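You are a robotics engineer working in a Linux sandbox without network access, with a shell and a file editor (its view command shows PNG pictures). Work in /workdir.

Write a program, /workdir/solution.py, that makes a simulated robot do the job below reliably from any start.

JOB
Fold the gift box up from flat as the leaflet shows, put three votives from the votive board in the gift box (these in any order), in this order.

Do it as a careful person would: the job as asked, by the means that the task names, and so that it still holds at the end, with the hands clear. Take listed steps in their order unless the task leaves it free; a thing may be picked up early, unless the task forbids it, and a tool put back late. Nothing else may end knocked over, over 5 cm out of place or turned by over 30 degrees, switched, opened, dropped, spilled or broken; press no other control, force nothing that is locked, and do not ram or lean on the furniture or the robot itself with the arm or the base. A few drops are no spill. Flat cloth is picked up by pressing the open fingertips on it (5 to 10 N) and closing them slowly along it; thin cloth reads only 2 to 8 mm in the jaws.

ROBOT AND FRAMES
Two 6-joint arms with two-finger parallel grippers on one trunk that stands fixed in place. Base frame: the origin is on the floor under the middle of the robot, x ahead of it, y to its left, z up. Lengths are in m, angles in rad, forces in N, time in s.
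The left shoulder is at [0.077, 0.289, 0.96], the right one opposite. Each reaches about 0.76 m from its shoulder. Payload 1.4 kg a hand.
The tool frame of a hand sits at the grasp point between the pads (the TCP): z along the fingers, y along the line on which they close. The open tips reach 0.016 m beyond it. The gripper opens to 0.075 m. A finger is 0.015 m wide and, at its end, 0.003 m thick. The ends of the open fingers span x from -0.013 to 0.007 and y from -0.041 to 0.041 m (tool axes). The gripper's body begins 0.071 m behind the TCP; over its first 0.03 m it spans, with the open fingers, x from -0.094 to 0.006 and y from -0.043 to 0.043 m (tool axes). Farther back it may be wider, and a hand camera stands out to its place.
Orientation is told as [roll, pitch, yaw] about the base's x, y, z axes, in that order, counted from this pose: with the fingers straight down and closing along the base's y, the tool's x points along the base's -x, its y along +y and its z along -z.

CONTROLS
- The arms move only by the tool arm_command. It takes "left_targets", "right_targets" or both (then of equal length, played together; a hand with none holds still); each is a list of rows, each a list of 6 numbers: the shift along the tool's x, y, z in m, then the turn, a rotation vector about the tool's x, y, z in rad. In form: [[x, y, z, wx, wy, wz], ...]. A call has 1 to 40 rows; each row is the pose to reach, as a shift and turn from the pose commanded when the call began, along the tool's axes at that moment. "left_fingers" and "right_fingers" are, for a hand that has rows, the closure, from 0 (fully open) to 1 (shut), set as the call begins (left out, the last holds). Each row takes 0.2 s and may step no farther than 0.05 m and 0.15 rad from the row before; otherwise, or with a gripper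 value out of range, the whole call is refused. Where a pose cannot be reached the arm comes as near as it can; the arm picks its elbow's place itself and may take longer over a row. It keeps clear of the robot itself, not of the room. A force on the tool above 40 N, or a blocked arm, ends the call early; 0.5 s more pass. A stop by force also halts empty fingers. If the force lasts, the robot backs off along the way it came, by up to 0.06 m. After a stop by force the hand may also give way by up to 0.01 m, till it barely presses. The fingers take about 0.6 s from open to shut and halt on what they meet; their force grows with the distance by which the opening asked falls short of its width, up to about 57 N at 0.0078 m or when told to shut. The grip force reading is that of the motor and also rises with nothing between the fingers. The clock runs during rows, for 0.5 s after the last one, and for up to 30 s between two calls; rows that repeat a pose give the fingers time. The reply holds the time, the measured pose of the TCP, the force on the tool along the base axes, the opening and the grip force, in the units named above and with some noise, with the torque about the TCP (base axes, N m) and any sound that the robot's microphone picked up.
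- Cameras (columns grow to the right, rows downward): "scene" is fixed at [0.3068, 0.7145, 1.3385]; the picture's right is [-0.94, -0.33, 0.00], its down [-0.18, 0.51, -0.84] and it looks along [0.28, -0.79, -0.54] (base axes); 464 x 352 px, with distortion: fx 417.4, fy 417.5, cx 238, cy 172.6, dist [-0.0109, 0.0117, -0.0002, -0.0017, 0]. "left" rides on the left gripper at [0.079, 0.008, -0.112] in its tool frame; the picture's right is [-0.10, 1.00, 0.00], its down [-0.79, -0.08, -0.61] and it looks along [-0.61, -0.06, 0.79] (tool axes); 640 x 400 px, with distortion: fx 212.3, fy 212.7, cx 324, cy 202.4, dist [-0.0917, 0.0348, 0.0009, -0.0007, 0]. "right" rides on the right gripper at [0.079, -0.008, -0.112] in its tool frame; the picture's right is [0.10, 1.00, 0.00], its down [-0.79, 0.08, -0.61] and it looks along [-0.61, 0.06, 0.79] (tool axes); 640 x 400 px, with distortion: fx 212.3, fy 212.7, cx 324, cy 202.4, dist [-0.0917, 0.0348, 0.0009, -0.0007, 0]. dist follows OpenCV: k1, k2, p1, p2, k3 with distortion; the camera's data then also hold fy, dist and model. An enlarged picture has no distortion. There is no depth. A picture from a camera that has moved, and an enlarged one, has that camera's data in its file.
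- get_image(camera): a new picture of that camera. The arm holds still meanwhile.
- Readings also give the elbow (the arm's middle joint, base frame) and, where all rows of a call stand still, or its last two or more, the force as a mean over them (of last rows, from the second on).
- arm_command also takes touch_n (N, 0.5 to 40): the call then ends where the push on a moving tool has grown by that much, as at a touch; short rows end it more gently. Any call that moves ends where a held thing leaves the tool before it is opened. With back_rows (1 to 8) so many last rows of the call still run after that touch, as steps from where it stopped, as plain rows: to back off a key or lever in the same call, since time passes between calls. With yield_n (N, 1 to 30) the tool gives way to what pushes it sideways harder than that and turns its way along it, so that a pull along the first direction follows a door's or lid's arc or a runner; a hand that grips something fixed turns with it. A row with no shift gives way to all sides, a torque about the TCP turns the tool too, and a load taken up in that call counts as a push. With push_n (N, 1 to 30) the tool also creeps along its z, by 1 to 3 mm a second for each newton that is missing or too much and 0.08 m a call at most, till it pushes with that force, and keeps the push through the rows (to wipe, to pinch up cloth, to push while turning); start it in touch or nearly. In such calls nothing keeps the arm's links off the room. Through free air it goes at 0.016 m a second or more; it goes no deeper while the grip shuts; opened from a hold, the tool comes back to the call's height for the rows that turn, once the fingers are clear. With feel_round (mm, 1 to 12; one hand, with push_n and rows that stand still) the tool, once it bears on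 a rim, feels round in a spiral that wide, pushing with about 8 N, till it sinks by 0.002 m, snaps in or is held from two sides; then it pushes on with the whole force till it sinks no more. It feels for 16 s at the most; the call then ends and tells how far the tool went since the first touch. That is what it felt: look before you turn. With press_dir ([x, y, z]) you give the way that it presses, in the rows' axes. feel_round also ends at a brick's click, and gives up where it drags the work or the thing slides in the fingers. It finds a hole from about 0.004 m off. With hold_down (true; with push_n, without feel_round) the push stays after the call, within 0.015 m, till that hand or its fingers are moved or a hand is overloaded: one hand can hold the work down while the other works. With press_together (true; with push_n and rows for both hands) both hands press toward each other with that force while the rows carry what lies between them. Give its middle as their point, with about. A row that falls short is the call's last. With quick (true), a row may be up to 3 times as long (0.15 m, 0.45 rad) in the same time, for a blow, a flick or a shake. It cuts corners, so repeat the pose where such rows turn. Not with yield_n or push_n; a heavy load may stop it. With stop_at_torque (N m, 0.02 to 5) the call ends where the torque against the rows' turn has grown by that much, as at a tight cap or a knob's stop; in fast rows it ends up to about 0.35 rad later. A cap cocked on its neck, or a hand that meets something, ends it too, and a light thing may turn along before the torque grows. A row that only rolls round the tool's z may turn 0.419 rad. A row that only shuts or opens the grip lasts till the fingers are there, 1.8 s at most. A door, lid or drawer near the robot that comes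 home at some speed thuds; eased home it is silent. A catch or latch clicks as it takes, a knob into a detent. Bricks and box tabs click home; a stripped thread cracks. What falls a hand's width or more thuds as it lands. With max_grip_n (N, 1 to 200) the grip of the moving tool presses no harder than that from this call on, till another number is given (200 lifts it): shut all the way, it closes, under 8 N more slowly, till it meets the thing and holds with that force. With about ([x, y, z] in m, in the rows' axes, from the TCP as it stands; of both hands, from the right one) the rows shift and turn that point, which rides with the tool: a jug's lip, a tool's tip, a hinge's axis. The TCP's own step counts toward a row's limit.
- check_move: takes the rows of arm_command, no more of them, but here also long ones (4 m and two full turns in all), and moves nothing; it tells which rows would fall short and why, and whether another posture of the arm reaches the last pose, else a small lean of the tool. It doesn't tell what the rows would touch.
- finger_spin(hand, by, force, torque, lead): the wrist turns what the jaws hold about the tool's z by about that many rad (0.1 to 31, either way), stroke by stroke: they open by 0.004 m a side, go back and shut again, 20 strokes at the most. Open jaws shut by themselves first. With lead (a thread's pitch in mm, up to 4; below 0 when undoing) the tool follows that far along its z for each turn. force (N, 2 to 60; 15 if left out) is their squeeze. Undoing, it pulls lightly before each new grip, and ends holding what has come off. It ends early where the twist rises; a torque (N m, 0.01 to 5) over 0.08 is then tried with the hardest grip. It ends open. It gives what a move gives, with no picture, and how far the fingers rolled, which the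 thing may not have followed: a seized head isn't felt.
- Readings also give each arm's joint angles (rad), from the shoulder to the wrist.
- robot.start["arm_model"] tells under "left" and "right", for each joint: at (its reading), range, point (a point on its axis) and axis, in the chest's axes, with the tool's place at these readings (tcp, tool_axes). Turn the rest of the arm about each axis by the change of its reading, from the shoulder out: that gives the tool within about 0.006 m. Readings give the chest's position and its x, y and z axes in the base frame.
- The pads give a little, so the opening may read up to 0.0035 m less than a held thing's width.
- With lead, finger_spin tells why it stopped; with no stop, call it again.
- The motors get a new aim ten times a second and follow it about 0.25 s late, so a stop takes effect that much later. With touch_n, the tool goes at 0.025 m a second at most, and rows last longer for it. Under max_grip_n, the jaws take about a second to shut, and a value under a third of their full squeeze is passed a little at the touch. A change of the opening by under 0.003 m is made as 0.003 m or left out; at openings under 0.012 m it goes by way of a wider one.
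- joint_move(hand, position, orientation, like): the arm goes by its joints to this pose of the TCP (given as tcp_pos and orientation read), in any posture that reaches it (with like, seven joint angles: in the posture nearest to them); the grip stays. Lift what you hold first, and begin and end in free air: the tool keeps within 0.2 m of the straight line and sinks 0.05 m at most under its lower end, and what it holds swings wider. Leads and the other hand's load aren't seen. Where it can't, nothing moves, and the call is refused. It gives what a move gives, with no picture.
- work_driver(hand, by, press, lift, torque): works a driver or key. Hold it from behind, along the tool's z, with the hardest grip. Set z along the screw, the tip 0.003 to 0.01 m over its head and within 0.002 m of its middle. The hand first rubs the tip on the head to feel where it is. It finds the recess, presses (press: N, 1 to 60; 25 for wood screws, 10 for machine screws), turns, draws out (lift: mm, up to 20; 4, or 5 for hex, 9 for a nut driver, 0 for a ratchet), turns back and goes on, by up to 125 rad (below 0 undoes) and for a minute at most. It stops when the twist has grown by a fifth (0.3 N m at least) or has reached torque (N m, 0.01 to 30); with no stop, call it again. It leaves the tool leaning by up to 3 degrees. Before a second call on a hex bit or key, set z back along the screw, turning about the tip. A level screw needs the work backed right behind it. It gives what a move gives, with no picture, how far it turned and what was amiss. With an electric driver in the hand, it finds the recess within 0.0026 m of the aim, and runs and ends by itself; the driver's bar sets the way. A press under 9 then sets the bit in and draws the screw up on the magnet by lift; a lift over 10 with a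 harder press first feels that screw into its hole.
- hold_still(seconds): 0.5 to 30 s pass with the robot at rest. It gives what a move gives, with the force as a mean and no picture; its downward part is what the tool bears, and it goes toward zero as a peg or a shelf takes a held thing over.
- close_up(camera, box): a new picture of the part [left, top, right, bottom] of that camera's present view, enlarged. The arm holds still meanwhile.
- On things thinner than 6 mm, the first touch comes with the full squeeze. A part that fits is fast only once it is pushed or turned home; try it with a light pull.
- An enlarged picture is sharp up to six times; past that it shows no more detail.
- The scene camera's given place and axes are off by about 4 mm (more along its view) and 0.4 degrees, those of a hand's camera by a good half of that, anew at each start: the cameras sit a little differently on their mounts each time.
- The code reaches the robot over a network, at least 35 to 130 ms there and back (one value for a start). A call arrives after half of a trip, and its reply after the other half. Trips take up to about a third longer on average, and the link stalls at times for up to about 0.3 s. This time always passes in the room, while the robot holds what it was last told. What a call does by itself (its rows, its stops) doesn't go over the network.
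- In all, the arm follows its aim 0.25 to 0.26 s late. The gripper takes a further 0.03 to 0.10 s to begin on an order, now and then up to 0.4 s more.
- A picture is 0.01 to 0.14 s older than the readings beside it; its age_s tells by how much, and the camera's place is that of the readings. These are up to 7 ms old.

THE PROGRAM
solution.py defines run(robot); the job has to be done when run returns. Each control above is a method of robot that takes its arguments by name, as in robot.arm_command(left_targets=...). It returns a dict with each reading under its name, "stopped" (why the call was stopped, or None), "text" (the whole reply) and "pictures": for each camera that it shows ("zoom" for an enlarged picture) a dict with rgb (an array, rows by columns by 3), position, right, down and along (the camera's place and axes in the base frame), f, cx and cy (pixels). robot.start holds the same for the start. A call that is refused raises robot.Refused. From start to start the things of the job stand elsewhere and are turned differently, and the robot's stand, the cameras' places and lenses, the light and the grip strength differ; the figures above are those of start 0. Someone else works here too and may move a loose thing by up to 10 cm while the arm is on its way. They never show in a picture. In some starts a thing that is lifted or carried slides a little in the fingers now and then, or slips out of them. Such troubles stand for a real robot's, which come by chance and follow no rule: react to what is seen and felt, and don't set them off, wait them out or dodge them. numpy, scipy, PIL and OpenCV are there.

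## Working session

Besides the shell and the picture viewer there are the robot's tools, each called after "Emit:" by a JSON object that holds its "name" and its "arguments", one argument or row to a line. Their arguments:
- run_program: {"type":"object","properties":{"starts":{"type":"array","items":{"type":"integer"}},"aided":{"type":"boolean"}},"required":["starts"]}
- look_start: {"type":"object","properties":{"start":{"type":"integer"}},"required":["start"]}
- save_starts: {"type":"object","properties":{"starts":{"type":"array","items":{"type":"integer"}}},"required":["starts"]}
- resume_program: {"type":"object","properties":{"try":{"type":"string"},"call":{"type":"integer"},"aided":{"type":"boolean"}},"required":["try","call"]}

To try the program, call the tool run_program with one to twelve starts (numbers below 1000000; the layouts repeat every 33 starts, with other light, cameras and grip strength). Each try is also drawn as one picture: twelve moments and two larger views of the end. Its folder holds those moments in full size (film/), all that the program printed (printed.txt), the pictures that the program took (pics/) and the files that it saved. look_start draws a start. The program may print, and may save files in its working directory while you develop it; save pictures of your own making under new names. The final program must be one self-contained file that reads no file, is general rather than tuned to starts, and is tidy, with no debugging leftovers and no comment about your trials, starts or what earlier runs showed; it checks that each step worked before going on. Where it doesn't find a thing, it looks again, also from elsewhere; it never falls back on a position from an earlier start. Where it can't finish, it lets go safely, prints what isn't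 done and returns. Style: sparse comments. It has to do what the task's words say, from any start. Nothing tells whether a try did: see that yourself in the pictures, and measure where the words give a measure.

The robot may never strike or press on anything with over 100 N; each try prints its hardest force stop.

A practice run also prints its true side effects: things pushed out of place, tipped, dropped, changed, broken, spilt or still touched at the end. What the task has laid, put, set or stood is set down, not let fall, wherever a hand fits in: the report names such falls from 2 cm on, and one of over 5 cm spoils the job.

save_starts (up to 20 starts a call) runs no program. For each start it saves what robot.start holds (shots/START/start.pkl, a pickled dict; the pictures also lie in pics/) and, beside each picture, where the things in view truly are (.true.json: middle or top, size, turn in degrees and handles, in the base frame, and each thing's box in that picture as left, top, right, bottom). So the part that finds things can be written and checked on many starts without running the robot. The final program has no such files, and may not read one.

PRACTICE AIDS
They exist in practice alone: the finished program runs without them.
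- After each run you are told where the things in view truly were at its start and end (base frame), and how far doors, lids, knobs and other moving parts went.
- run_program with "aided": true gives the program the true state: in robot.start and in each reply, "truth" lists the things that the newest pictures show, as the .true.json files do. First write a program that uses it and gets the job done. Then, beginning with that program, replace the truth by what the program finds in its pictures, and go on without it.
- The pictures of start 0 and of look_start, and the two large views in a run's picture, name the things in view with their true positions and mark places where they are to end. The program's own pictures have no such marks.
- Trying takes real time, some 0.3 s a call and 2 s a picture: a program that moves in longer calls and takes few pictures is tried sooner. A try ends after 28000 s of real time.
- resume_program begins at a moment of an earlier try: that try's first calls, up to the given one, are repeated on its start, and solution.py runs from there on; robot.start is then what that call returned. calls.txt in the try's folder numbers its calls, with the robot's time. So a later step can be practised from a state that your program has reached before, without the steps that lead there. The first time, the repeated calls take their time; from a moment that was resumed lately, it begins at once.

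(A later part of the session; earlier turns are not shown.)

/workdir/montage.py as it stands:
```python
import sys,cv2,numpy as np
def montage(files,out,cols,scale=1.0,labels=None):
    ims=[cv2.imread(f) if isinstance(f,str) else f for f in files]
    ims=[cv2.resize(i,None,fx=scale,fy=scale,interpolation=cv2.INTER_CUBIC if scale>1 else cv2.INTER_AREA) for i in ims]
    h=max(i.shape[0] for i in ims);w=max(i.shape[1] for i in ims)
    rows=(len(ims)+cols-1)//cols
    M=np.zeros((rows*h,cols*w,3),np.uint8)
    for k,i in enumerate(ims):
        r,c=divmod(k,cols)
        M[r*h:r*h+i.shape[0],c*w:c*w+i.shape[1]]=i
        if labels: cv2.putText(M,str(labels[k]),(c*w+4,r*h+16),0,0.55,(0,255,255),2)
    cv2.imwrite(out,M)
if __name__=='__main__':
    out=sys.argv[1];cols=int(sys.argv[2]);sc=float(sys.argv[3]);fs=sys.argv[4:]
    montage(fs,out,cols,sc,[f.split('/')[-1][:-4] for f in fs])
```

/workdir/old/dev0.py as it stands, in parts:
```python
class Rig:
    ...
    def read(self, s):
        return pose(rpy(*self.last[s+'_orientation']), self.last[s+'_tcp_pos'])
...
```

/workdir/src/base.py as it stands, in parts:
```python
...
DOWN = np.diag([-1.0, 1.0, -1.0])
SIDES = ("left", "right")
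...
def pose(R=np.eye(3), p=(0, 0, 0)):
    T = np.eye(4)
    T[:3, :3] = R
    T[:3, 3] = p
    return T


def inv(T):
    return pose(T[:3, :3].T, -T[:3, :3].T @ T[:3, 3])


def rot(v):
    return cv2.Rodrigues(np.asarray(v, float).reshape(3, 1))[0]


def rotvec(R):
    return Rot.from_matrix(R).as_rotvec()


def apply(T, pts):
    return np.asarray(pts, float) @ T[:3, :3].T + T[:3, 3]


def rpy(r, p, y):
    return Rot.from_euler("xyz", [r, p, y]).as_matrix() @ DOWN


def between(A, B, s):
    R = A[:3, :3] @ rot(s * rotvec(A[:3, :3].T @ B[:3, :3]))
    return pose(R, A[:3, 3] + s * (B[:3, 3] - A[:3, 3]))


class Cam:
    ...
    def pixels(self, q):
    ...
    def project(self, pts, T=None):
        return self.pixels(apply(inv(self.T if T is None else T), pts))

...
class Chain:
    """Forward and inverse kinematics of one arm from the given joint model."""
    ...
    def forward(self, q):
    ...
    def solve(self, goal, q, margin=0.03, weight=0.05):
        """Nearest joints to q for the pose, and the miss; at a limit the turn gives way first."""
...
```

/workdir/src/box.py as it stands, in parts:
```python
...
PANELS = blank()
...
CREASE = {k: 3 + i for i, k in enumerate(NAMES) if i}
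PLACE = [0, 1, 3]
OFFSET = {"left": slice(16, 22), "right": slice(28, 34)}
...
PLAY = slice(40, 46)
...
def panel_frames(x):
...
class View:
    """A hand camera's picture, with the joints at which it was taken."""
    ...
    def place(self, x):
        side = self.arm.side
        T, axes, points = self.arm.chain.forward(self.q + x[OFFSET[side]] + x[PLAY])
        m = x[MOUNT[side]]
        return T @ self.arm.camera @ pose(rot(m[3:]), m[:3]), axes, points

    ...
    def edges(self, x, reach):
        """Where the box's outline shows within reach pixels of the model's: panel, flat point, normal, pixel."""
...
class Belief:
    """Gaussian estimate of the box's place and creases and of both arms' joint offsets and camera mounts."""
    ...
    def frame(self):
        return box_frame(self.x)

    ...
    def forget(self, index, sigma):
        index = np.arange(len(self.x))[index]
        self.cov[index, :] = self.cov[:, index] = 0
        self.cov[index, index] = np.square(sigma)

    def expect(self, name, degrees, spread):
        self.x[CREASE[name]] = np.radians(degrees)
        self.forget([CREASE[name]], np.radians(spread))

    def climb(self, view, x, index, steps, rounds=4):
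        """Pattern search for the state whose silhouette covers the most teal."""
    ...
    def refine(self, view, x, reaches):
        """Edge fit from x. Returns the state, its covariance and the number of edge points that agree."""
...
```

View /workdir/v/a.png

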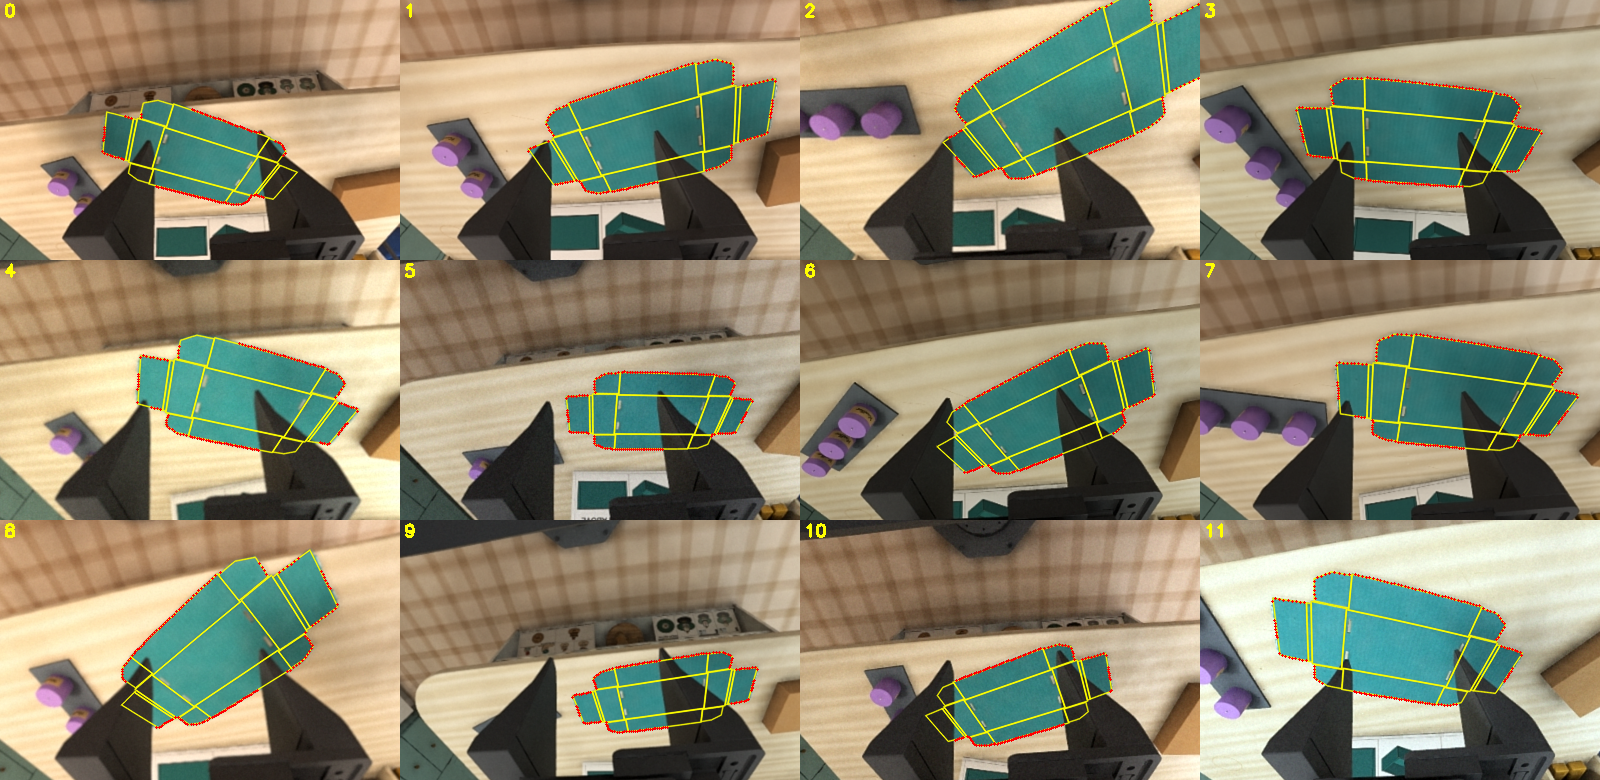

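```bash
cd /workdir; cat > src/arm.py <<'E'


FRICTION = np.radians([0.27, 0.9, 0.68, 0.7, 0.8, 0.65])
STIFFNESS = np.array([80.0, 80.0, 80.0, 10.0, 10.0, 10.0])
TIP = np.array([0.0, 0.0, 0.016])
WIDE = 75.0


class Arm:
    """One arm. Poses are those of the fingertips' middle, corrected for the joints' offsets."""

    def __init__(self, side, start):
        self.side = side
        self.chain = Chain(start["arm_model"][side], np.array(start["chest position"]))
        self.offset = np.zeros(6)
        self.note(start)
        self.rest()
        self.way = np.zeros(6)
        self.camera = inv(self.read) @ Cam(start["pictures"][side]).T

    def note(self, r):
        s = self.side
        self.read = pose(rpy(*r[s + "_orientation"]), r[s + "_tcp_pos"])
        self.q = self.chain.solve(self.read, np.array(r[s + "_joint angles"])[self.chain.keep], -0.1)[0]
        self.force = np.array(r[s + "_wrist_force"])
        self.opening = r[s + "_opening"] * 1000

    def rest(self):
        self.sent, self.aim, self.goal = self.read.copy(), self.q.copy(), self.q.copy()

    def tip_at(self, q):
        return self.chain.forward(q + self.offset)[0] @ pose(p=TIP)

    @property
    def tip(self):
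        return self.tip_at(self.q)

    def joints_for(self, T, q):
        q, e = self.chain.solve(T @ pose(p=-TIP), q + self.offset, 0.08)
        return q - self.offset, e

    def can(self, *poses):
        q = self.goal
        for T in poses:
            q, e = self.joints_for(T, q)
            if e > 5e-4 or q[2] < 0.5:
                return False
        return True

    def load(self, q, force):
        T, axes, points = self.chain.forward(q + self.offset)
        at = TIP + (force[3:] if len(force) > 3 else 0)
        return np.cross(axes, apply(T, at) - points) @ force[:3] / STIFFNESS

    def plan(self, path, force, step, turn):
        """Joint aims for rows through the poses of path; force is what the tip is to exert."""
        A, q, aims = self.tip_at(self.goal), self.goal, []
        mark = q.copy()
        for B in path:
            n = int(np.ceil(max(np.linalg.norm(B[:3, 3] - A[:3, 3]) / step,
                                np.linalg.norm(rotvec(A[:3, :3].T @ B[:3, :3])) / turn, 1e-6)))
            for i in range(n):
                q, e = self.joints_for(between(A, B, (i + 1) / n), q)
                if e > 0.003 and i == n - 1: print('REACH', self.side, round(e, 4), np.degrees(q).round())  #DEV
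                moved = np.abs(q - mark) > 0.002
                self.way = np.where(moved, np.sign(q - mark), self.way)
                mark = np.where(moved, q, mark)
                aims.append(q + FRICTION * self.way + self.load(q, force))
            A = B
        self.goal = q
        return aims


class Rig:
    def __init__(self, robot):
        self.robot = robot
        self.arms = {s: Arm(s, robot.start) for s in SIDES}
        self.box = Belief()
        self.note(robot.start)

    def note(self, r):
        if "left_tcp_pos" in r:
            self.last = r
            for a in self.arms.values():
                a.note(r)
        if 'truth' in r: self.truth = r['truth']  #DEV
        return r

    def send(self, aims, hold=0, fingers={}, **options):
        n = max(len(a) for a in aims.values())
        rows = {}
        for s, a in aims.items():
            arm = self.arms[s]
            rows[s] = [arm.sent] + [arm.chain.forward(q)[0] for q in a + a[-1:] * (n - len(a))]
            arm.aim = a[-1]
        fine = {s: [] for s in aims}
        for i in range(n):
            d = [inv(rows[s][i]) @ rows[s][i + 1] for s in aims]
            k = int(max(max(np.linalg.norm(T[:3, 3]) / 0.048, np.linalg.norm(rotvec(T[:3, :3])) / 0.147) for T in d) / (3 if options.get('quick') else 1)) + 1
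            for s in aims:
                fine[s] += [between(rows[s][i], rows[s][i + 1], (j + 1) / k) for j in range(k)]
        for s in aims:
            fine[s] += fine[s][-1:] * hold
        for k in range(0, len(fine[s]), 40):
            args = dict(options, **{s + "_fingers": float(np.clip(1 - v / WIDE, 0, 1)) for s, v in fingers.items()})
            for s in aims:
                rel = [inv(self.arms[s].sent) @ T for T in fine[s][k:k + 40]]
                args[s + "_targets"] = [np.r_[T[:3, 3], rotvec(T[:3, :3])].tolist() for T in rel]
            r = self.note(self.robot.arm_command(**args))
            for s in aims:
                self.arms[s].sent = fine[s][k:k + 40][-1]
            for line in r['text'].split('\n'):  #DEV
                if not line.startswith(('left_','right_','time','chest','stops so')) and 'joints allow' not in line: print('  TEXT',line[:300])  #DEV
            if "out of reach" in r["text"]:
                raise RuntimeError("short")
            if r["stopped"]:
                for s in aims:
                    self.arms[s].rest()
                break
        return r

    def go(self, paths, force={}, step=0.04, turn=0.12, hold=0, **kw):
        aims = {s: self.arms[s].plan(p if isinstance(p, list) else [p], np.array(force.get(s, (0, 0, 0)), float), step, turn)
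                for s, p in paths.items()}
        return self.send(aims, hold, **kw)

    def settle(self, side, tol=0.0015, tries=4):
        a = self.arms[side]
        want = a.tip_at(a.goal)
        for _ in range(tries):
            if np.linalg.norm(a.tip[:3, 3] - want[:3, 3]) < tol:
                return True
            e = a.goal - a.q
            move = np.abs(e) > np.radians([0.1, 0.12, 0.12, 0.25, 0.25, 0.5])
            same = np.sign(e) == a.way
            aim = np.where(move, np.where(same, a.aim + 0.8 * e, a.q + 0.8 * e + 0.9 * FRICTION * np.sign(e)), a.aim)
            a.way = np.where(move, np.sign(e), a.way)
            self.send({side: [aim]}, 1)
        return False

    def view(self, side):
        r = self.note(self.robot.get_image(camera=side))
        return View(Cam(r["pictures"][side]), self.arms[side])

    def look(self, side, view=None):
        """Updates the belief from a picture; returns how many outline points agree with it."""
        view, box = view or self.view(side), self.box
        box.x[PLAY] = 0
        box.forget(PLAY, 0.003)
        sigma = np.sqrt(np.diag(box.cov))
        loose = [i for i in PLACE + list(CREASE.values()) if sigma[i] > (0.008 if i < 2 else 0.1)]
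        x = box.climb(view, box.x.copy(), loose, sigma[loose].clip(0, 0.3))[0] if loose else box.x.copy()
        fresh = sigma[OFFSET[side]].min() > 0.015
        x, cov, count = box.refine(view, x, (24, 14, 8, 4, 3) if fresh else (10, 6, 4, 3))
        if count >= 30:
            box.x, box.cov = x, cov
            for s, arm in self.arms.items():
                arm.offset = x[OFFSET[s]] + x[PLAY] * (s == side)
        dev_look(self, view, x, count)  #DEV
        return count
E
cat > src/dev.py <<'E'

np.set_printoptions(suppress=True,linewidth=200)
import builtins,os,pickle,glob
_log=open('log.txt','w')
def print(*a): builtins.print(*a,file=_log,flush=True)
def tbox(g):
    b=[t for t in g.truth if t['name']=='gift box'][0]
    y=b['yaw'] if b['yaw']<0 else b['yaw']-180
    return pose(rot([0,0,np.radians(y)]),[b['centre'][0],b['centre'][1],0.74])
def angles(g):
    if not hasattr(g,'truth'): return ''
    d={''.join(w[0] for w in t['name'].split()[2:]):t['now'] for t in g.truth if 'now' in t}
    b=[t for t in g.truth if t['name']=='gift box']
    return ' '.join(f'{k}={v:.0f}' for k,v in sorted(d.items()) if abs(v)>0.9)+(f" box {b[0]['centre'][0]:.3f} {b[0]['centre'][1]:.3f} {b[0]['yaw']:.0f}"+(f" t{b[0]['tilt']}" if b[0]['tilt'] else '') if b else '')
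def tang(g,name):
    t=[t['now'] for t in g.truth if t['name']=='gift box '+name]
    return t[0] if t else np.nan
def short(k): return k[0][0]+''.join('-+'[i>0] for i in k[1:])
def overlay(view,x,k=1):
    im=cv2.resize(view.cam.rgb[:,:,::-1],None,fx=k,fy=k,interpolation=cv2.INTER_CUBIC)
    fr=inv(view.place(x)[0])@panel_frames(x)
    for T,(_,_,_,o) in zip(fr,PANELS.values()):
        P=np.vstack([np.linspace(a,b,8) for a,b in zip(o,np.roll(o,-1,0))]);q=apply(T,P)
        if q[:,2].min()>.02: cv2.polylines(im,[np.round(((view.cam.pixels(q)+.5)*k-.5)*8).astype(np.int32)],True,(0,255,255),1,cv2.LINE_AA,3)
    for h in view.edges(x,3)[3]: cv2.circle(im,tuple(int(v) for v in np.round((h+.5)*k-.5)),1,(0,0,255),-1)
    return im
QUIET=[False]
def dev_look(g,view,x,count):
    n=g.robot.n;cv2.imwrite(f'fit_{n:04d}.png',overlay(view,x))
    sg=np.sqrt(np.diag(g.box.cov))
    if not QUIET[0]: print(f'  look#{n}',view.arm.side[0],count,f'{x[0]:.3f} {x[1]:.3f} {x[2]:.3f} {np.degrees(x[3]):.1f}',' '.join(f'{short(k)}={np.degrees(x[i]):.0f}'+(f'~{np.degrees(sg[i]):.0f}' if sg[i]>.035 else '') for k,i in CREASE.items() if abs(x[i])>.02),'| T',angles(g))
def zoom(g,p,half=60):
    cam=g.scene
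    x,y=cam.project(np.array(p))
    half=half*cam.f[0]/417/np.linalg.norm(cam.T[:3,3]-p)*0.9
    w,h=half,half*0.76
    x=np.clip(x,w,cam.w-w-1);y=np.clip(y,h,cam.h-h-1)
    g.note(g.robot.close_up(camera='scene',box=[int(x-w),int(y-h),int(x+w),int(y+h)]))
def tips(g,s,w=100):
    g.note(g.robot.close_up(camera=s,box=[320-w,int(185-w*.62),320+w,int(185+w*.62)]))
def rep(g,t,s='left'):
    a=g.arms[s];B=g.box.frame;T=inv(B)@a.tip;f=lambda k:' '.join(f'{v:.0f}' if i<1 and 0 else f'{v:.1f}' for i,v in enumerate(apply(T,(0,k*a.opening/2000,0))*1e3))
    print(f'{t}: +[{f(1)}] -[{f(-1)}] al {np.degrees(np.arcsin(T[2,1])):.1f} w {a.opening:.1f} N {g.last[s+"_grip_force"]:.0f} F',(B[:3,:3].T@a.force).round().astype(int),angles(g))
class Counted:
    def __init__(s,robot,n=0): s._r=robot;s.n=n;s.start=robot.start;s.Refused=robot.Refused
    def __getattr__(s,k):
        f=getattr(s._r,k)
        def call(*a,**kw):
            s.n+=1;return f(*a,**kw)
        return call
KEEP=('offset','aim','sent','goal','way')
def save(g,name):
    extra={k:v for k,v in g.__dict__.items() if k not in('robot','arms','box','last','scene','truth','left','right')}
    pickle.dump(dict(start=g.robot.start,n=g.robot.n,arms={s:{k:getattr(a,k) for k in KEEP} for s,a in g.arms.items()},extra=extra,box=g.box.__dict__),open(f'ck_{name}.pkl','wb'))
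    print('CHECK',name,'call',g.robot.n)
def begin(robot,run=None,name=None,cls=None):
    robot=Counted(robot);cls=cls or globals().get('Job',Rig)
    if run is None:
        g=cls(robot);g.scene=Cam(robot.start['pictures']['scene']);return g
    d=pickle.load(open(glob.glob(f'/workdir/runs/{run}*/ck_{name}.pkl')[0],'rb'))
    now=robot.start;robot.start=d['start'];robot.n=d['n']
    g=cls(robot);g.note(now);g.scene=Cam(robot.start['pictures']['scene']);g.box.__dict__.update(d['box']);g.__dict__.update(d['extra'])
    for s,a in g.arms.items(): a.__dict__.update(d['arms'][s])
    return g
E
cat > src/job.py <<'E'


L, R = SIDES
UP = np.array([0.0, 0.0, 1.0])


def hand(frame, p, head, lean=0, tilt=0):
    """Fingertip pose at p (mm). The fingers' bulge faces head; they point that way by lean, to its left by tilt."""
    a = np.radians([head, tilt, lean])
    return frame @ pose(rot((0, 0, a[0])) @ rot((a[1], 0, 0)) @ rot((0, -a[2], 0)) @ DOWN, np.array(p) / 1000)


def by_finger(T, finger, opening):
    """The hand's pose that puts one finger's tip (1 or -1 along the tool's y) at T."""
    return T @ pose(p=(0, -finger * opening / 2000, 0))


class Job(Rig):
    def find_blank(self):
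        view, box = self.view(L), self.box
        box.x[2] = 0.74
        found = []
        for y in (0.0, 0.15, 0.3):
            for yaw in (-120, -90, -60):
                x = box.x.copy()
                x[PLACE] = 0.46, y, np.radians(yaw)
                found.append(box.climb(view, x, PLACE, (0.04, 0.04, 0.2), 2))
        box.x = max(found, key=lambda f: f[1])[0]
        box.x[3] = box.x[3] % np.pi - np.pi
        box.forget(PLACE, (0.03, 0.03, 0.11))
        self.look(L, view)
        for p, head, lean in (((-40, -40, 170), 80, 15), ((-50, -50, 110), 20, 15), ((-20, -50, 90), 130, 15), ((-50, -70, 70), 40, 0)):
            self.go({L: hand(box.frame, p, head, lean)})
            self.look(L)
E
cat > src/e18.py <<'E'
def run(robot):
    g=begin(robot);robot=g.robot;g.find_blank();a=g.arms[L]
    print(np.degrees(g.box.x[16:22]).round(1),g.box.x[22:25]*1e3,np.sqrt(np.diag(g.box.cov))[22:25]*1e3)
    save(g,'cal');QUIET[0]=True
    u=-40
    for N,F,H,N0 in ((6,15,0,5),(10,15,0,5),(10,15,5,5),(14,15,5,5),(6,22,0,5),(10,22,0,5),(10,22,6,5),(14,22,6,5),(18,22,6,5),(10,22,6,10),(10,27,6,10)):
        print('---',N,F,H,N0)
        def P(v,z,al,w): return by_finger(hand(g.box.frame,(u,v,z),0,3,al),1,w)
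        def W(F,H,share): return {L:np.r_[-UP*F+g.box.frame[:3,1]*H,0,(share-0.5)*a.opening/1000,0]}
        fb=lambda:apply(inv(g.box.frame)@a.tip,(0,a.opening/2000,0))*1e3
        vb=-38
        g.go({L:P(vb,50,3,75)},fingers={L:75});g.box.forget(PLACE,(.007,.007,.05));g.look(L)
        g.go({L:P(vb,8,3,75)},step=0.012);g.settle(L,0.001)
        g.go({L:P(vb,-1,3,75)},step=0.003);zb=fb()[2];rep(g,'down')
        g.go({L:P(vb,zb,3,75)},force=W(F,2,.8));rep(g,'press')
        w=109.4+vb
        g.go({L:P(vb,zb,3,w)},force=W(F,3,.8),fingers={L:0},max_grip_n=N0,hold=4);rep(g,'shut');w=a.opening
        vb=fb()[1]
        g.go({L:P(vb,zb,-8,w)},force=W(F,H,1.15),turn=.1,step=0.1,max_grip_n=N,fingers={L:0});rep(g,'roll')
        g.note(robot.hold_still(seconds=.5));rep(g,'wait')
        g.go({L:P(fb()[1],zb+15,-3,a.opening)},fingers={L:a.opening+5})
        if tang(g,'front wall')>2: print('BENT');break
E
cat > mk.sh <<'E'
#!/bin/bash
cd /workdir; cat src/base.py src/box.py src/arm.py $(ls src/job*.py) src/dev.py src/$1.py > solution.py; python3 -m py_compile solution.py
E
cat > last.sh <<'E'
#!/bin/bash
# last.sh [pattern] [cols] [scale] [n]   pattern: fit | zoom | left | right | none
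cd /workdir; d=$(ls -d runs/* | tail -1); echo $d; cat $d/log.txt; tail -5 $d/printed.txt
if [ "$1" = fit ]; then fs=$(ls $d/fit_*.png 2>/dev/null | tail -${4:-16}); else fs=$(ls $d/pics/*${1:-zoom}.png 2>/dev/null | tail -${4:-16}); fi
[ -n "$fs" ] && python3 montage.py v/a.png ${2:-4} ${3:-0.8} $fs; true
E
./mk.sh e18
```

```text
(no output)
```

Emit:
{"name": "run_program", "arguments": {
  "starts": [12],
  "aided": true
}}

```text
start 12: the program ran to its end; ended at 174 s after 144 calls; force stops 0; side effects: none; picture: runs/031_start12/film.png
truly, at the start (base frame, m): gift box middle [0.442, 0.194, 0.741], turned -88.0 degrees; votive middle [0.404, -0.104, 0.769], turned -88.0 degrees; gift box inside top [0.446, 0.194, 0.743], turned -88.0 degrees; votive middle [0.578, -0.098, 0.769], turned -88.0 degrees; votive middle [0.491, -0.101, 0.769], turned -88.0 degrees; gift box front wall middle [0.359, 0.191, 0.741], turned to -0.0 degrees (shut 90.0, open 0.0); gift box right front ear middle [0.365, 0.066, 0.741], turned to -0.0 degrees (shut 90.0, open 0.0); gift box left front ear middle [0.355, 0.315, 0.741], turned to -0.0 degrees (shut 90.0, open 0.0); gift box right outer wall middle [0.447, 0.064, 0.741], turned to 0.0 degrees (shut 90.0, open 0.0); gift box right wall top middle [0.449, 0.034, 0.741], turned to -0.0 degrees (shut 90.0, open 0.0); gift box left outer wall middle [0.436, 0.324, 0.741], turned to 0.0 degrees (shut 90.0, open 0.0); gift box right inner wall middle [0.45, 0.005, 0.741], turned to -0.0 degrees (shut 90.0, open 0.0); gift box left wall top middle [0.435, 0.354, 0.741], turned to -0.0 degrees (shut 90.0, open 0.0); gift box back wall middle [0.525, 0.198, 0.741], turned to -0.0 degrees (shut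 90.0, open 0.0); gift box left inner wall middle [0.434, 0.383, 0.741], turned to -0.0 degrees (shut 90.0, open 0.0); gift box right back ear middle [0.529, 0.073, 0.741], turned to -0.0 degrees (shut 90.0, open 0.0)
truly, at the end (base frame, m): gift box middle [0.428, 0.189, 0.741], turned -86.0 degrees; votive middle [0.404, -0.104, 0.769], turned -88.0 degrees; gift box inside top [0.432, 0.189, 0.743], turned -86.0 degrees; votive middle [0.578, -0.098, 0.769], turned -88.0 degrees; votive middle [0.491, -0.101, 0.769], turned -88.0 degrees; gift box front wall middle [0.345, 0.183, 0.742], turned to 0.1 degrees (shut 90.0, open 0.0); gift box left front ear middle [0.338, 0.308, 0.742], turned to 0.2 degrees (shut 90.0, open 0.0); gift box left outer wall middle [0.419, 0.319, 0.742], turned to 0.0 degrees (shut 90.0, open 0.0); gift box left wall top middle [0.417, 0.348, 0.742], turned to -0.0 degrees (shut 90.0, open 0.0); gift box back wall middle [0.511, 0.194, 0.742], turned to 0.0 degrees (shut 90.0, open 0.0); gift box right front ear middle [0.355, 0.059, 0.742], turned to 0.1 degrees (shut 90.0, open 0.0); gift box left inner wall middle [0.415, 0.378, 0.742], turned to -0.0 degrees (shut 90.0, open 0.0); gift box left back ear middle [0.501, 0.319, 0.742], turned to 0.0 degrees (shut 90.0, open 0.0); gift box right outer wall middle [0.436, 0.059, 0.742], turned to 0.1 degrees (shut 90.0, open 0.0); gift box right wall top middle [0.438, 0.029, 0.742], turned to -0.0 degrees (shut 90.0, open 0.0); gift box right back ear middle [0.518, 0.07, 0.742], turned to 0.0 degrees (shut 90.0, open 0.0)
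truly, parts that move: gift box front wall turns from 90 (shut) to 0 (open) degrees: -0 at the start, -0 to 13.5 on the way, 0.1 at the end; gift box right front ear turns from 90 (shut) to 0 (open) degrees: -0 at the start, -0 to 0.1 on the way, 0.1 at the end; gift box left front ear turns from 90 (shut) to 0 (open) degrees: -0 at the start, -0 to 0.2 on the way, 0.2 at the end; gift box right outer wall turns from 90 (shut) to 0 (open) degrees: 0 at the start, 0 to 0.1 on the way, 0.1 at the end; gift box right wall top turns from 90 (shut) to 0 (open) degrees: -0 at the start, -0 to -0 on the way, -0 at the end; gift box left outer wall turns from 90 (shut) to 0 (open) degrees: 0 at the start, 0 to 0 on the way, 0 at the end; gift box right inner wall turns from 90 (shut) to 0 (open) degrees: -0 at the start, -0 to -0 on the way, -0 at the end; gift box left wall top turns from 90 (shut) to 0 (open) degrees: -0 at the start, -0 to -0 on the way, -0 at the end
```

```bash
cd /workdir; ./last.sh fit 3 0.7 6
```

```text
runs/031_start12
  look#1 l 159 0.452 0.203 0.747 -85.7  | T  box 0.442 0.194 -88
  look#3 l 168 0.453 0.200 0.748 -85.8  | T  box 0.442 0.194 -88
  look#5 l 120 0.455 0.199 0.745 -85.7  | T  box 0.442 0.194 -88
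  look#7 l 121 0.455 0.197 0.744 -86.2  | T  box 0.442 0.194 -88
  look#9 l 106 0.456 0.197 0.744 -86.2  | T  box 0.442 0.194 -88
[-0.3 -0.6 -0.4 -1.9 -0.1 -0.8] [-1.16704854  1.00633354  4.21006465] [0.92505591 1.58597691 1.72773646]
CHECK cal call 9
--- 6 15 0 5
down: +[-40.5 -38.6 2.9] -[-40.3 -113.4 -1.2] al 3.1 w 74.9 N 0 F [0 0 5]  box 0.442 0.194 -88
press: +[-39.6 -39.6 2.6] -[-39.4 -114.5 -1.1] al 2.9 w 74.9 N 0 F [-2 -2  8]  box 0.442 0.194 -88
shut: +[-41.2 -45.2 1.5] -[-41.1 -110.7 -0.5] al 1.8 w 65.5 N 10 F [ 0 -6 17] fw=1 box 0.441 0.194 -88
roll: +[-41.7 -48.3 1.7] -[-41.9 -110.6 10.6] al -8.1 w 62.9 N 7 F [ 0 -1 15] fw=12 box 0.442 0.194 -88
wait: +[-42.0 -49.4 1.7] -[-42.1 -111.3 10.8] al -8.4 w 62.6 N 6 F [ 0 -2 15] fw=12 box 0.442 0.194 -88
--- 10 15 0 5
down: +[-39.3 -37.6 2.4] -[-39.9 -112.1 -1.7] al 3.2 w 74.6 N 0 F [ 0 -1  9]  box 0.441 0.194 -88
press: +[-38.7 -38.3 2.0] -[-39.5 -112.6 -1.9] al 3.0 w 74.4 N 0 F [-1  0  9]  box 0.441 0.194 -88
shut: +[-38.9 -41.4 1.0] -[-39.7 -111.5 -1.4] al 2.0 w 70.1 N 7 F [ 1 -5 16]  box 0.441 0.194 -88
roll: +[-39.1 -45.8 1.2] -[-39.8 -101.2 9.1] al -8.1 w 55.9 N 0 F [ 0  0 14]  box 0.440 0.194 -87
wait: +[-38.1 -49.4 1.6] -[-38.6 -87.3 6.3] al -7.1 w 38.2 N 0 F [ 0  1 13]  box 0.438 0.194 -87
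--- 10 15 5 5
down: +[-40.9 -38.3 3.1] -[-40.6 -113.1 -1.0] al 3.1 w 74.9 N 0 F [1 0 5]  box 0.437 0.194 -87
press: +[-40.0 -38.9 2.4] -[-39.7 -113.7 -1.5] al 3.0 w 74.9 N 0 F [0 1 7]  box 0.437 0.194 -87
shut: +[-41.8 -45.7 1.5] -[-41.5 -110.7 -0.3] al 1.6 w 65.0 N 10 F [ 1 -3 14] fw=1 box 0.436 0.194 -87
roll: +[-38.2 -45.3 1.9] -[-38.5 -63.2 3.0] al -3.7 w 18.0 N 0 F [-1 -2  9]  box 0.439 0.193 -87
wait: +[-37.3 -47.7 1.9] -[-37.3 -47.7 1.9] al -2.4 w 0.0 N 1 F [-1 -1 10]  box 0.438 0.192 -87
--- 14 15 5 5
down: +[-39.1 -36.5 6.0] -[-38.9 -111.0 1.3] al 3.6 w 74.6 N 0 F [1 0 7]  box 0.439 0.192 -87
press: +[-38.2 -37.3 5.5] -[-38.0 -111.6 1.1] al 3.4 w 74.4 N 0 F [-1 -1  7]  box 0.439 0.192 -87
shut: +[-39.8 -55.0 1.3] -[-39.8 -109.0 0.7] al 0.7 w 54.0 N 3 F [ 2 -3 14]  box 0.440 0.192 -87
roll: +[-38.6 -56.6 1.1] -[-38.9 -81.8 3.7] al -5.8 w 25.4 N 0 F [-1 -3 10]  box 0.442 0.192 -87
wait: +[-37.1 -59.4 1.4] -[-37.2 -61.3 1.6] al -4.1 w 1.9 N 0 F [-2 -2  9]  box 0.440 0.191 -87
--- 6 22 0 5
down: +[-40.7 -37.4 2.9] -[-40.6 -112.1 -1.4] al 3.3 w 74.9 N 0 F [0 0 7]  box 0.441 0.191 -87
press: +[-40.3 -39.4 2.3] -[-40.2 -113.9 -1.4] al 2.8 w 74.6 N 0 F [-1  2 16]  box 0.441 0.191 -87
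shut: +[-41.7 -43.6 0.7] -[-41.4 -112.6 -1.9] al 2.1 w 69.1 N 4 F [ 0 -5 23]  box 0.441 0.191 -87
roll: +[-42.1 -48.4 0.8] -[-42.4 -102.5 8.1] al -7.7 w 54.5 N 0 F [-1  0 19]  box 0.440 0.191 -87
wait: +[-40.6 -51.4 0.7] -[-41.2 -90.7 5.5] al -6.9 w 39.6 N 0 F [ 0  3 19]  box 0.438 0.190 -87
--- 10 22 0 5
down: +[-39.9 -38.7 2.7] -[-39.4 -113.2 -1.0] al 2.9 w 74.6 N 0 F [0 1 6]  box 0.436 0.190 -87
press: +[-39.9 -40.1 1.8] -[-39.5 -114.5 -1.4] al 2.5 w 74.4 N 0 F [-1  2 15]  box 0.436 0.190 -87
shut: +[-40.0 -41.5 1.0] -[-39.7 -112.2 -1.3] al 1.8 w 70.8 N 6 F [ 0 -5 23]  box 0.435 0.190 -87
roll: +[-40.8 -45.9 0.8] -[-41.1 -104.3 9.2] al -8.2 w 59.0 N 0 F [ 0  1 20]  box 0.434 0.190 -87
wait: +[-39.8 -49.5 1.0] -[-40.3 -90.2 6.2] al -7.3 w 41.0 N 0 F [ 1  4 17]  box 0.432 0.189 -86
--- 10 22 6 5
down: +[-40.3 -38.9 2.7] -[-39.8 -113.7 -1.1] al 2.9 w 74.9 N 0 F [ 0 -1  6]  box 0.431 0.189 -86
press: +[-40.5 -40.3 1.4] -[-39.8 -114.9 -1.5] al 2.2 w 74.6 N 0 F [-1  1 15]  box 0.431 0.189 -86
shut: +[-40.0 -42.0 0.7] -[-39.6 -113.2 -1.3] al 1.6 w 71.3 N 6 F [-1 -5 23]  box 0.430 0.189 -86
roll: +[-40.1 -40.7 0.9] -[-39.9 -110.7 10.3] al -7.6 w 70.6 N 8 F [ 0 -7 22] fw=14 box 0.430 0.189 -86
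wait: +[-40.1 -40.7 1.0] -[-39.9 -110.7 10.4] al -7.6 w 70.6 N 8 F [ 0 -8 22] fw=14 box 0.430 0.189 -86
--- 14 22 6 5
down: +[-39.3 -39.0 3.0] -[-39.2 -113.8 -0.9] al 3.0 w 74.9 N 0 F [0 0 6]  box 0.430 0.189 -86
press: +[-39.6 -40.3 2.0] -[-39.5 -114.9 -1.4] al 2.6 w 74.6 N 0 F [-1  2 15]  box 0.430 0.189 -86
shut: +[-40.8 -43.3 0.9] -[-40.7 -112.2 -1.2] al 1.7 w 68.9 N 6 F [ 0 -5 24]  box 0.429 0.189 -86
roll: +[-40.6 -42.1 1.1] -[-40.5 -109.5 9.9] al -7.4 w 67.9 N 12 F [ 1 -7 22] fw=13 box 0.429 0.189 -86
wait: +[-40.5 -42.3 1.2] -[-40.5 -109.6 10.2] al -7.7 w 67.9 N 11 F [ 0 -7 22] fw=13 box 0.429 0.189 -86
--- 18 22 6 5
down: +[-39.9 -38.2 3.4] -[-39.8 -111.1 -1.1] al 3.6 w 73.0 N 0 F [0 0 7]  box 0.430 0.189 -86
press: +[-40.6 -39.5 2.5] -[-40.2 -112.1 -1.4] al 3.1 w 72.7 N 0 F [ 0  1 15]  box 0.430 0.189 -86
shut: +[-41.2 -42.5 0.7] -[-40.9 -110.9 -1.6] al 1.9 w 68.4 N 6 F [ 2 -6 24]  box 0.429 0.189 -86
roll: +[-40.6 -41.6 1.0] -[-40.6 -108.7 10.0] al -7.6 w 67.7 N 15 F [ 1 -8 22] fw=13 box 0.429 0.189 -86
wait: +[-40.6 -41.6 1.1] -[-40.6 -108.7 10.1] al -7.6 w 67.7 N 14 F [ 0 -8 22] fw=13 box 0.429 0.189 -86
--- 10 22 6 10
down: +[-38.0 -37.8 5.9] -[-38.6 -110.1 1.7] al 3.3 w 72.5 N 0 F [0 1 9]  box 0.430 0.189 -86
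press: +[-37.0 -37.2 5.0] -[-38.7 -111.7 1.4] al 2.8 w 74.6 N 0 F [ 0  3 16]  box 0.430 0.189 -86
shut: +[-38.7 -55.9 0.8] -[-39.6 -108.7 0.9] al -0.0 w 52.8 N 5 F [ 2 -1 22]  box 0.430 0.189 -86
roll: +[-38.0 -56.7 1.1] -[-38.4 -90.8 5.0] al -6.5 w 34.3 N 0 F [ 0 -5 18]  box 0.430 0.189 -86
wait: +[-37.9 -58.2 1.1] -[-38.1 -72.1 2.3] al -5.0 w 13.9 N 0 F [-1 -4 18]  box 0.429 0.189 -86
--- 10 27 6 10
down: +[-39.8 -39.4 2.8] -[-39.5 -114.2 -1.2] al 3.0 w 74.9 N 0 F [1 0 6]  box 0.429 0.189 -86
press: +[-39.4 -41.6 1.2] -[-39.3 -116.2 -1.5] al 2.1 w 74.6 N 0 F [-1  3 20]  box 0.429 0.189 -86
shut: +[-41.5 -43.9 -0.8] -[-41.2 -114.7 -2.6] al 1.5 w 70.8 N 8 F [ 0 -4 27]  box 0.428 0.189 -86
roll: +[-41.1 -41.9 0.9] -[-40.9 -111.4 9.9] al -7.4 w 70.1 N 11 F [ 1 -6 27] fw=13 box 0.428 0.189 -86
wait: +[-41.1 -41.9 0.9] -[-40.9 -111.4 9.9] al -7.4 w 70.1 N 11 F [ 1 -6 28] fw=13 box 0.428 0.189 -86
```

```bash
cd /workdir
cat >> src/job.py <<'E'

    def crease(self, name, along=0):
        """Frame on the table under a crease: x along it, y toward the box's middle."""
        _, at, axis, _ = PANELS[name]
        outward = np.cross(UP, axis)
        return self.box.frame @ pose(np.c_[-axis, -outward, UP], at * (1, 1, 0) - axis * along / 1000)

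    def finger_in(self, frame, finger):
        arm = self.arms[L]
        return apply(inv(frame) @ arm.tip, (0, finger * arm.opening / 2000, 0)) * 1000

    def stroke(self, name, along, inner, lean, length, roll, squeeze, close=False):
        """One finger holds the card down inside a crease, the other takes the panel's edge; the hand rolls over."""
        arm, K = self.arms[L], self.crease(name, along)
        edge = length * np.cos(np.radians(max(self.box.angle(*name), 0)))
        opening = min(WIDE - 0.5, edge + 24)
        y = opening - edge - 6

        def at(y, z, tilt, opening):
            return by_finger(hand(K, (0, y, z), 90 - 90 * inner, lean, inner * tilt), inner, opening)

        def press(down, inward, share):
            return {L: np.r_[K[:3, 1] * inward - UP * down, 0, inner * (share - 0.5) * arm.opening / 1000, 0]}

        self.go({L: [at(y, 20 + length * np.sin(np.radians(self.box.angle(*name))), 3, opening), at(y, 8, 3, opening)]},
                step=0.015, fingers={L: opening}, max_grip_n=200)
        self.settle(L, 0.0012)
        self.go({L: at(y, -1, 3, opening)}, step=0.003)
        z = self.finger_in(K, inner)[2]
        self.go({L: at(y, z, 3, opening)}, press(23, 2, 0.8)); rep(self,'press')  #DEV
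        self.go({L: at(y, z, 3, y + edge)}, press(23, 3, 0.8), fingers={L: 0}, max_grip_n=6, hold=4); rep(self,'shut')  #DEV
        y = self.finger_in(K, inner)[1]
        self.go({L: at(y, z, -roll, arm.opening - 3)}, press(23, 6, 1.15), turn=0.1, step=0.1, fingers={L: 0}, max_grip_n=squeeze); rep(self,'roll')  #DEV
        for _ in range(4 if close else 0):
            before = arm.opening
            self.go({L: at(self.finger_in(K, inner)[1], z, -roll, max(arm.opening - 10, 2))}, press(18, 3, 1.0), fingers={L: 0}, max_grip_n=squeeze + 8); rep(self,'close')  #DEV
            if arm.opening < 5 or arm.opening > before - 1:
                break
        shut = arm.opening
        T = at(self.finger_in(K, inner)[1], z, -roll, shut + 12)
        self.go({L: [T @ pose(p=(0, 0, -0.015)), at(10, 75, -3, shut)]}, fingers={L: min(shut + 22, WIDE)}, step=0.03); rep(self,'off')  #DEV
        self.box.forget(PLACE, (0.006, 0.006, 0.04))
        return shut

    def stance(self, name, inner, alongs, roll):
        """The place along a crease and the lean that leave the hand the most roll, up to the one asked."""
        while True:
            for lean in (3, 10, 18):
                for along in alongs:
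                    K = self.crease(name, along)
                    poses = [by_finger(hand(K, (0, 14, 3), 90 - 90 * inner, lean, inner * t), inner, 66) for t in (3, -roll - 4)]
                    if self.arms[L].can(*poses):
                        return along, lean, roll
            roll -= 3
            if roll < 9:
                raise RuntimeError("crease out of reach")

    def raise_wall(self, s):
        name, box = ("wall", s), self.box
        for attempt in range(10):
            angle = box.angle(*name)
            along, lean, roll = self.stance(name, -s, [-s * u for u in (-40, -65, -85, 0, 40)], 27 if angle < 35 else 15)
            print('stroke', round(angle), along, lean, roll)  #DEV
            shut = self.stroke(name, along, -s, lean, 53, roll, 14, angle >= 35)
            box.expect(name, 88 if shut < 6 else min(angle + 15, 70), 15)
            self.go({L: hand(box.frame, (-70, s * 20, 100), 10, 10)})
            self.look(L)
            if box.angle(*name) > 75:
                break
E
cat > src/e19.py <<'E'
def run(robot):
    g=begin(robot);robot=g.robot;QUIET[0]=True;g.find_blank();QUIET[0]=False
    g.raise_wall(-1);save(g,'front')
E
./mk.sh e19
```

```text
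(no output)
```

Emit:
{"name": "run_program", "arguments": {
  "starts": [12],
  "aided": true
}}

```text
start 12: the program ran to its end; ended at 167 s after 127 calls; force stops 1, the hardest at 40 N; side effects: none; picture: runs/032_start12/film.png
truly, at the start (base frame, m): gift box middle [0.442, 0.194, 0.741], turned -88.0 degrees; votive middle [0.404, -0.104, 0.769], turned -88.0 degrees; gift box inside top [0.446, 0.194, 0.743], turned -88.0 degrees; votive middle [0.578, -0.098, 0.769], turned -88.0 degrees; votive middle [0.491, -0.101, 0.769], turned -88.0 degrees; gift box front wall middle [0.359, 0.191, 0.741], turned to -0.0 degrees (shut 90.0, open 0.0); gift box right front ear middle [0.365, 0.066, 0.741], turned to -0.0 degrees (shut 90.0, open 0.0); gift box left front ear middle [0.355, 0.315, 0.741], turned to -0.0 degrees (shut 90.0, open 0.0); gift box right outer wall middle [0.447, 0.064, 0.741], turned to 0.0 degrees (shut 90.0, open 0.0); gift box right wall top middle [0.449, 0.034, 0.741], turned to -0.0 degrees (shut 90.0, open 0.0); gift box left outer wall middle [0.436, 0.324, 0.741], turned to 0.0 degrees (shut 90.0, open 0.0); gift box right inner wall middle [0.45, 0.005, 0.741], turned to -0.0 degrees (shut 90.0, open 0.0); gift box left wall top middle [0.435, 0.354, 0.741], turned to -0.0 degrees (shut 90.0, open 0.0); gift box back wall middle [0.525, 0.198, 0.741], turned to -0.0 degrees (shut 90.0, open 0.0); gift box left inner wall middle [0.434, 0.383, 0.741], turned to -0.0 degrees (shut 90.0, open 0.0); gift box right back ear middle [0.529, 0.073, 0.741], turned to -0.0 degrees (shut 90.0, open 0.0)
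truly, at the end (base frame, m): gift box middle [0.543, 0.198, 0.742], turned -93.0 degrees; votive middle [0.404, -0.104, 0.769], turned -88.0 degrees; gift box inside top [0.547, 0.198, 0.743], turned -93.0 degrees; votive middle [0.578, -0.098, 0.769], turned -88.0 degrees; votive middle [0.491, -0.101, 0.769], turned -88.0 degrees; gift box left front ear middle [0.481, 0.326, 0.764], turned to -0.1 degrees (shut 90.0, open 0.0); gift box front wall middle [0.474, 0.202, 0.765], turned to 61.1 degrees (shut 90.0, open 0.0); gift box left outer wall middle [0.549, 0.328, 0.742], turned to -0.0 degrees (shut 90.0, open 0.0); gift box left wall top middle [0.551, 0.358, 0.742], turned to 0.2 degrees (shut 90.0, open 0.0); gift box left inner wall middle [0.552, 0.387, 0.742], turned to 0.2 degrees (shut 90.0, open 0.0); gift box left back ear middle [0.631, 0.319, 0.742], turned to 0.0 degrees (shut 90.0, open 0.0); gift box back wall middle [0.626, 0.194, 0.742], turned to 0.3 degrees (shut 90.0, open 0.0); gift box right front ear middle [0.468, 0.077, 0.764], turned to -0.1 degrees (shut 90.0, open 0.0); gift box right outer wall middle [0.537, 0.068, 0.742], turned to 0.0 degrees (shut 90.0, open 0.0); gift box right back ear middle [0.618, 0.07, 0.742], turned to 0.1 degrees (shut 90.0, open 0.0); gift box right wall top middle [0.535, 0.039, 0.742], turned to -0.0 degrees (shut 90.0, open 0.0)
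truly, parts that move: gift box front wall turns from 90 (shut) to 0 (open) degrees: -0 at the start, -0 to 109.7 on the way, 61.1 at the end; gift box right front ear turns from 90 (shut) to 0 (open) degrees: -0 at the start, -0.1 to -0 on the way, -0.1 at the end; gift box left front ear turns from 90 (shut) to 0 (open) degrees: -0 at the start, -0.1 to -0 on the way, -0.1 at the end; gift box right outer wall turns from 90 (shut) to 0 (open) degrees: 0 at the start, -0.1 to 0.4 on the way, 0 at the end; gift box right wall top turns from 90 (shut) to 0 (open) degrees: -0 at the start, -0 to 0.1 on the way, -0 at the end; gift box left outer wall turns from 90 (shut) to 0 (open) degrees: 0 at the start, 0 to 0.4 on the way, -0 at the end; gift box right inner wall turns from 90 (shut) to 0 (open) degrees: -0 at the start, -0 to -0 on the way, -0 at the end; gift box left wall top turns from 90 (shut) to 0 (open) degrees: -0 at the start, -0 to 0.2 on the way, 0.2 at the end
```

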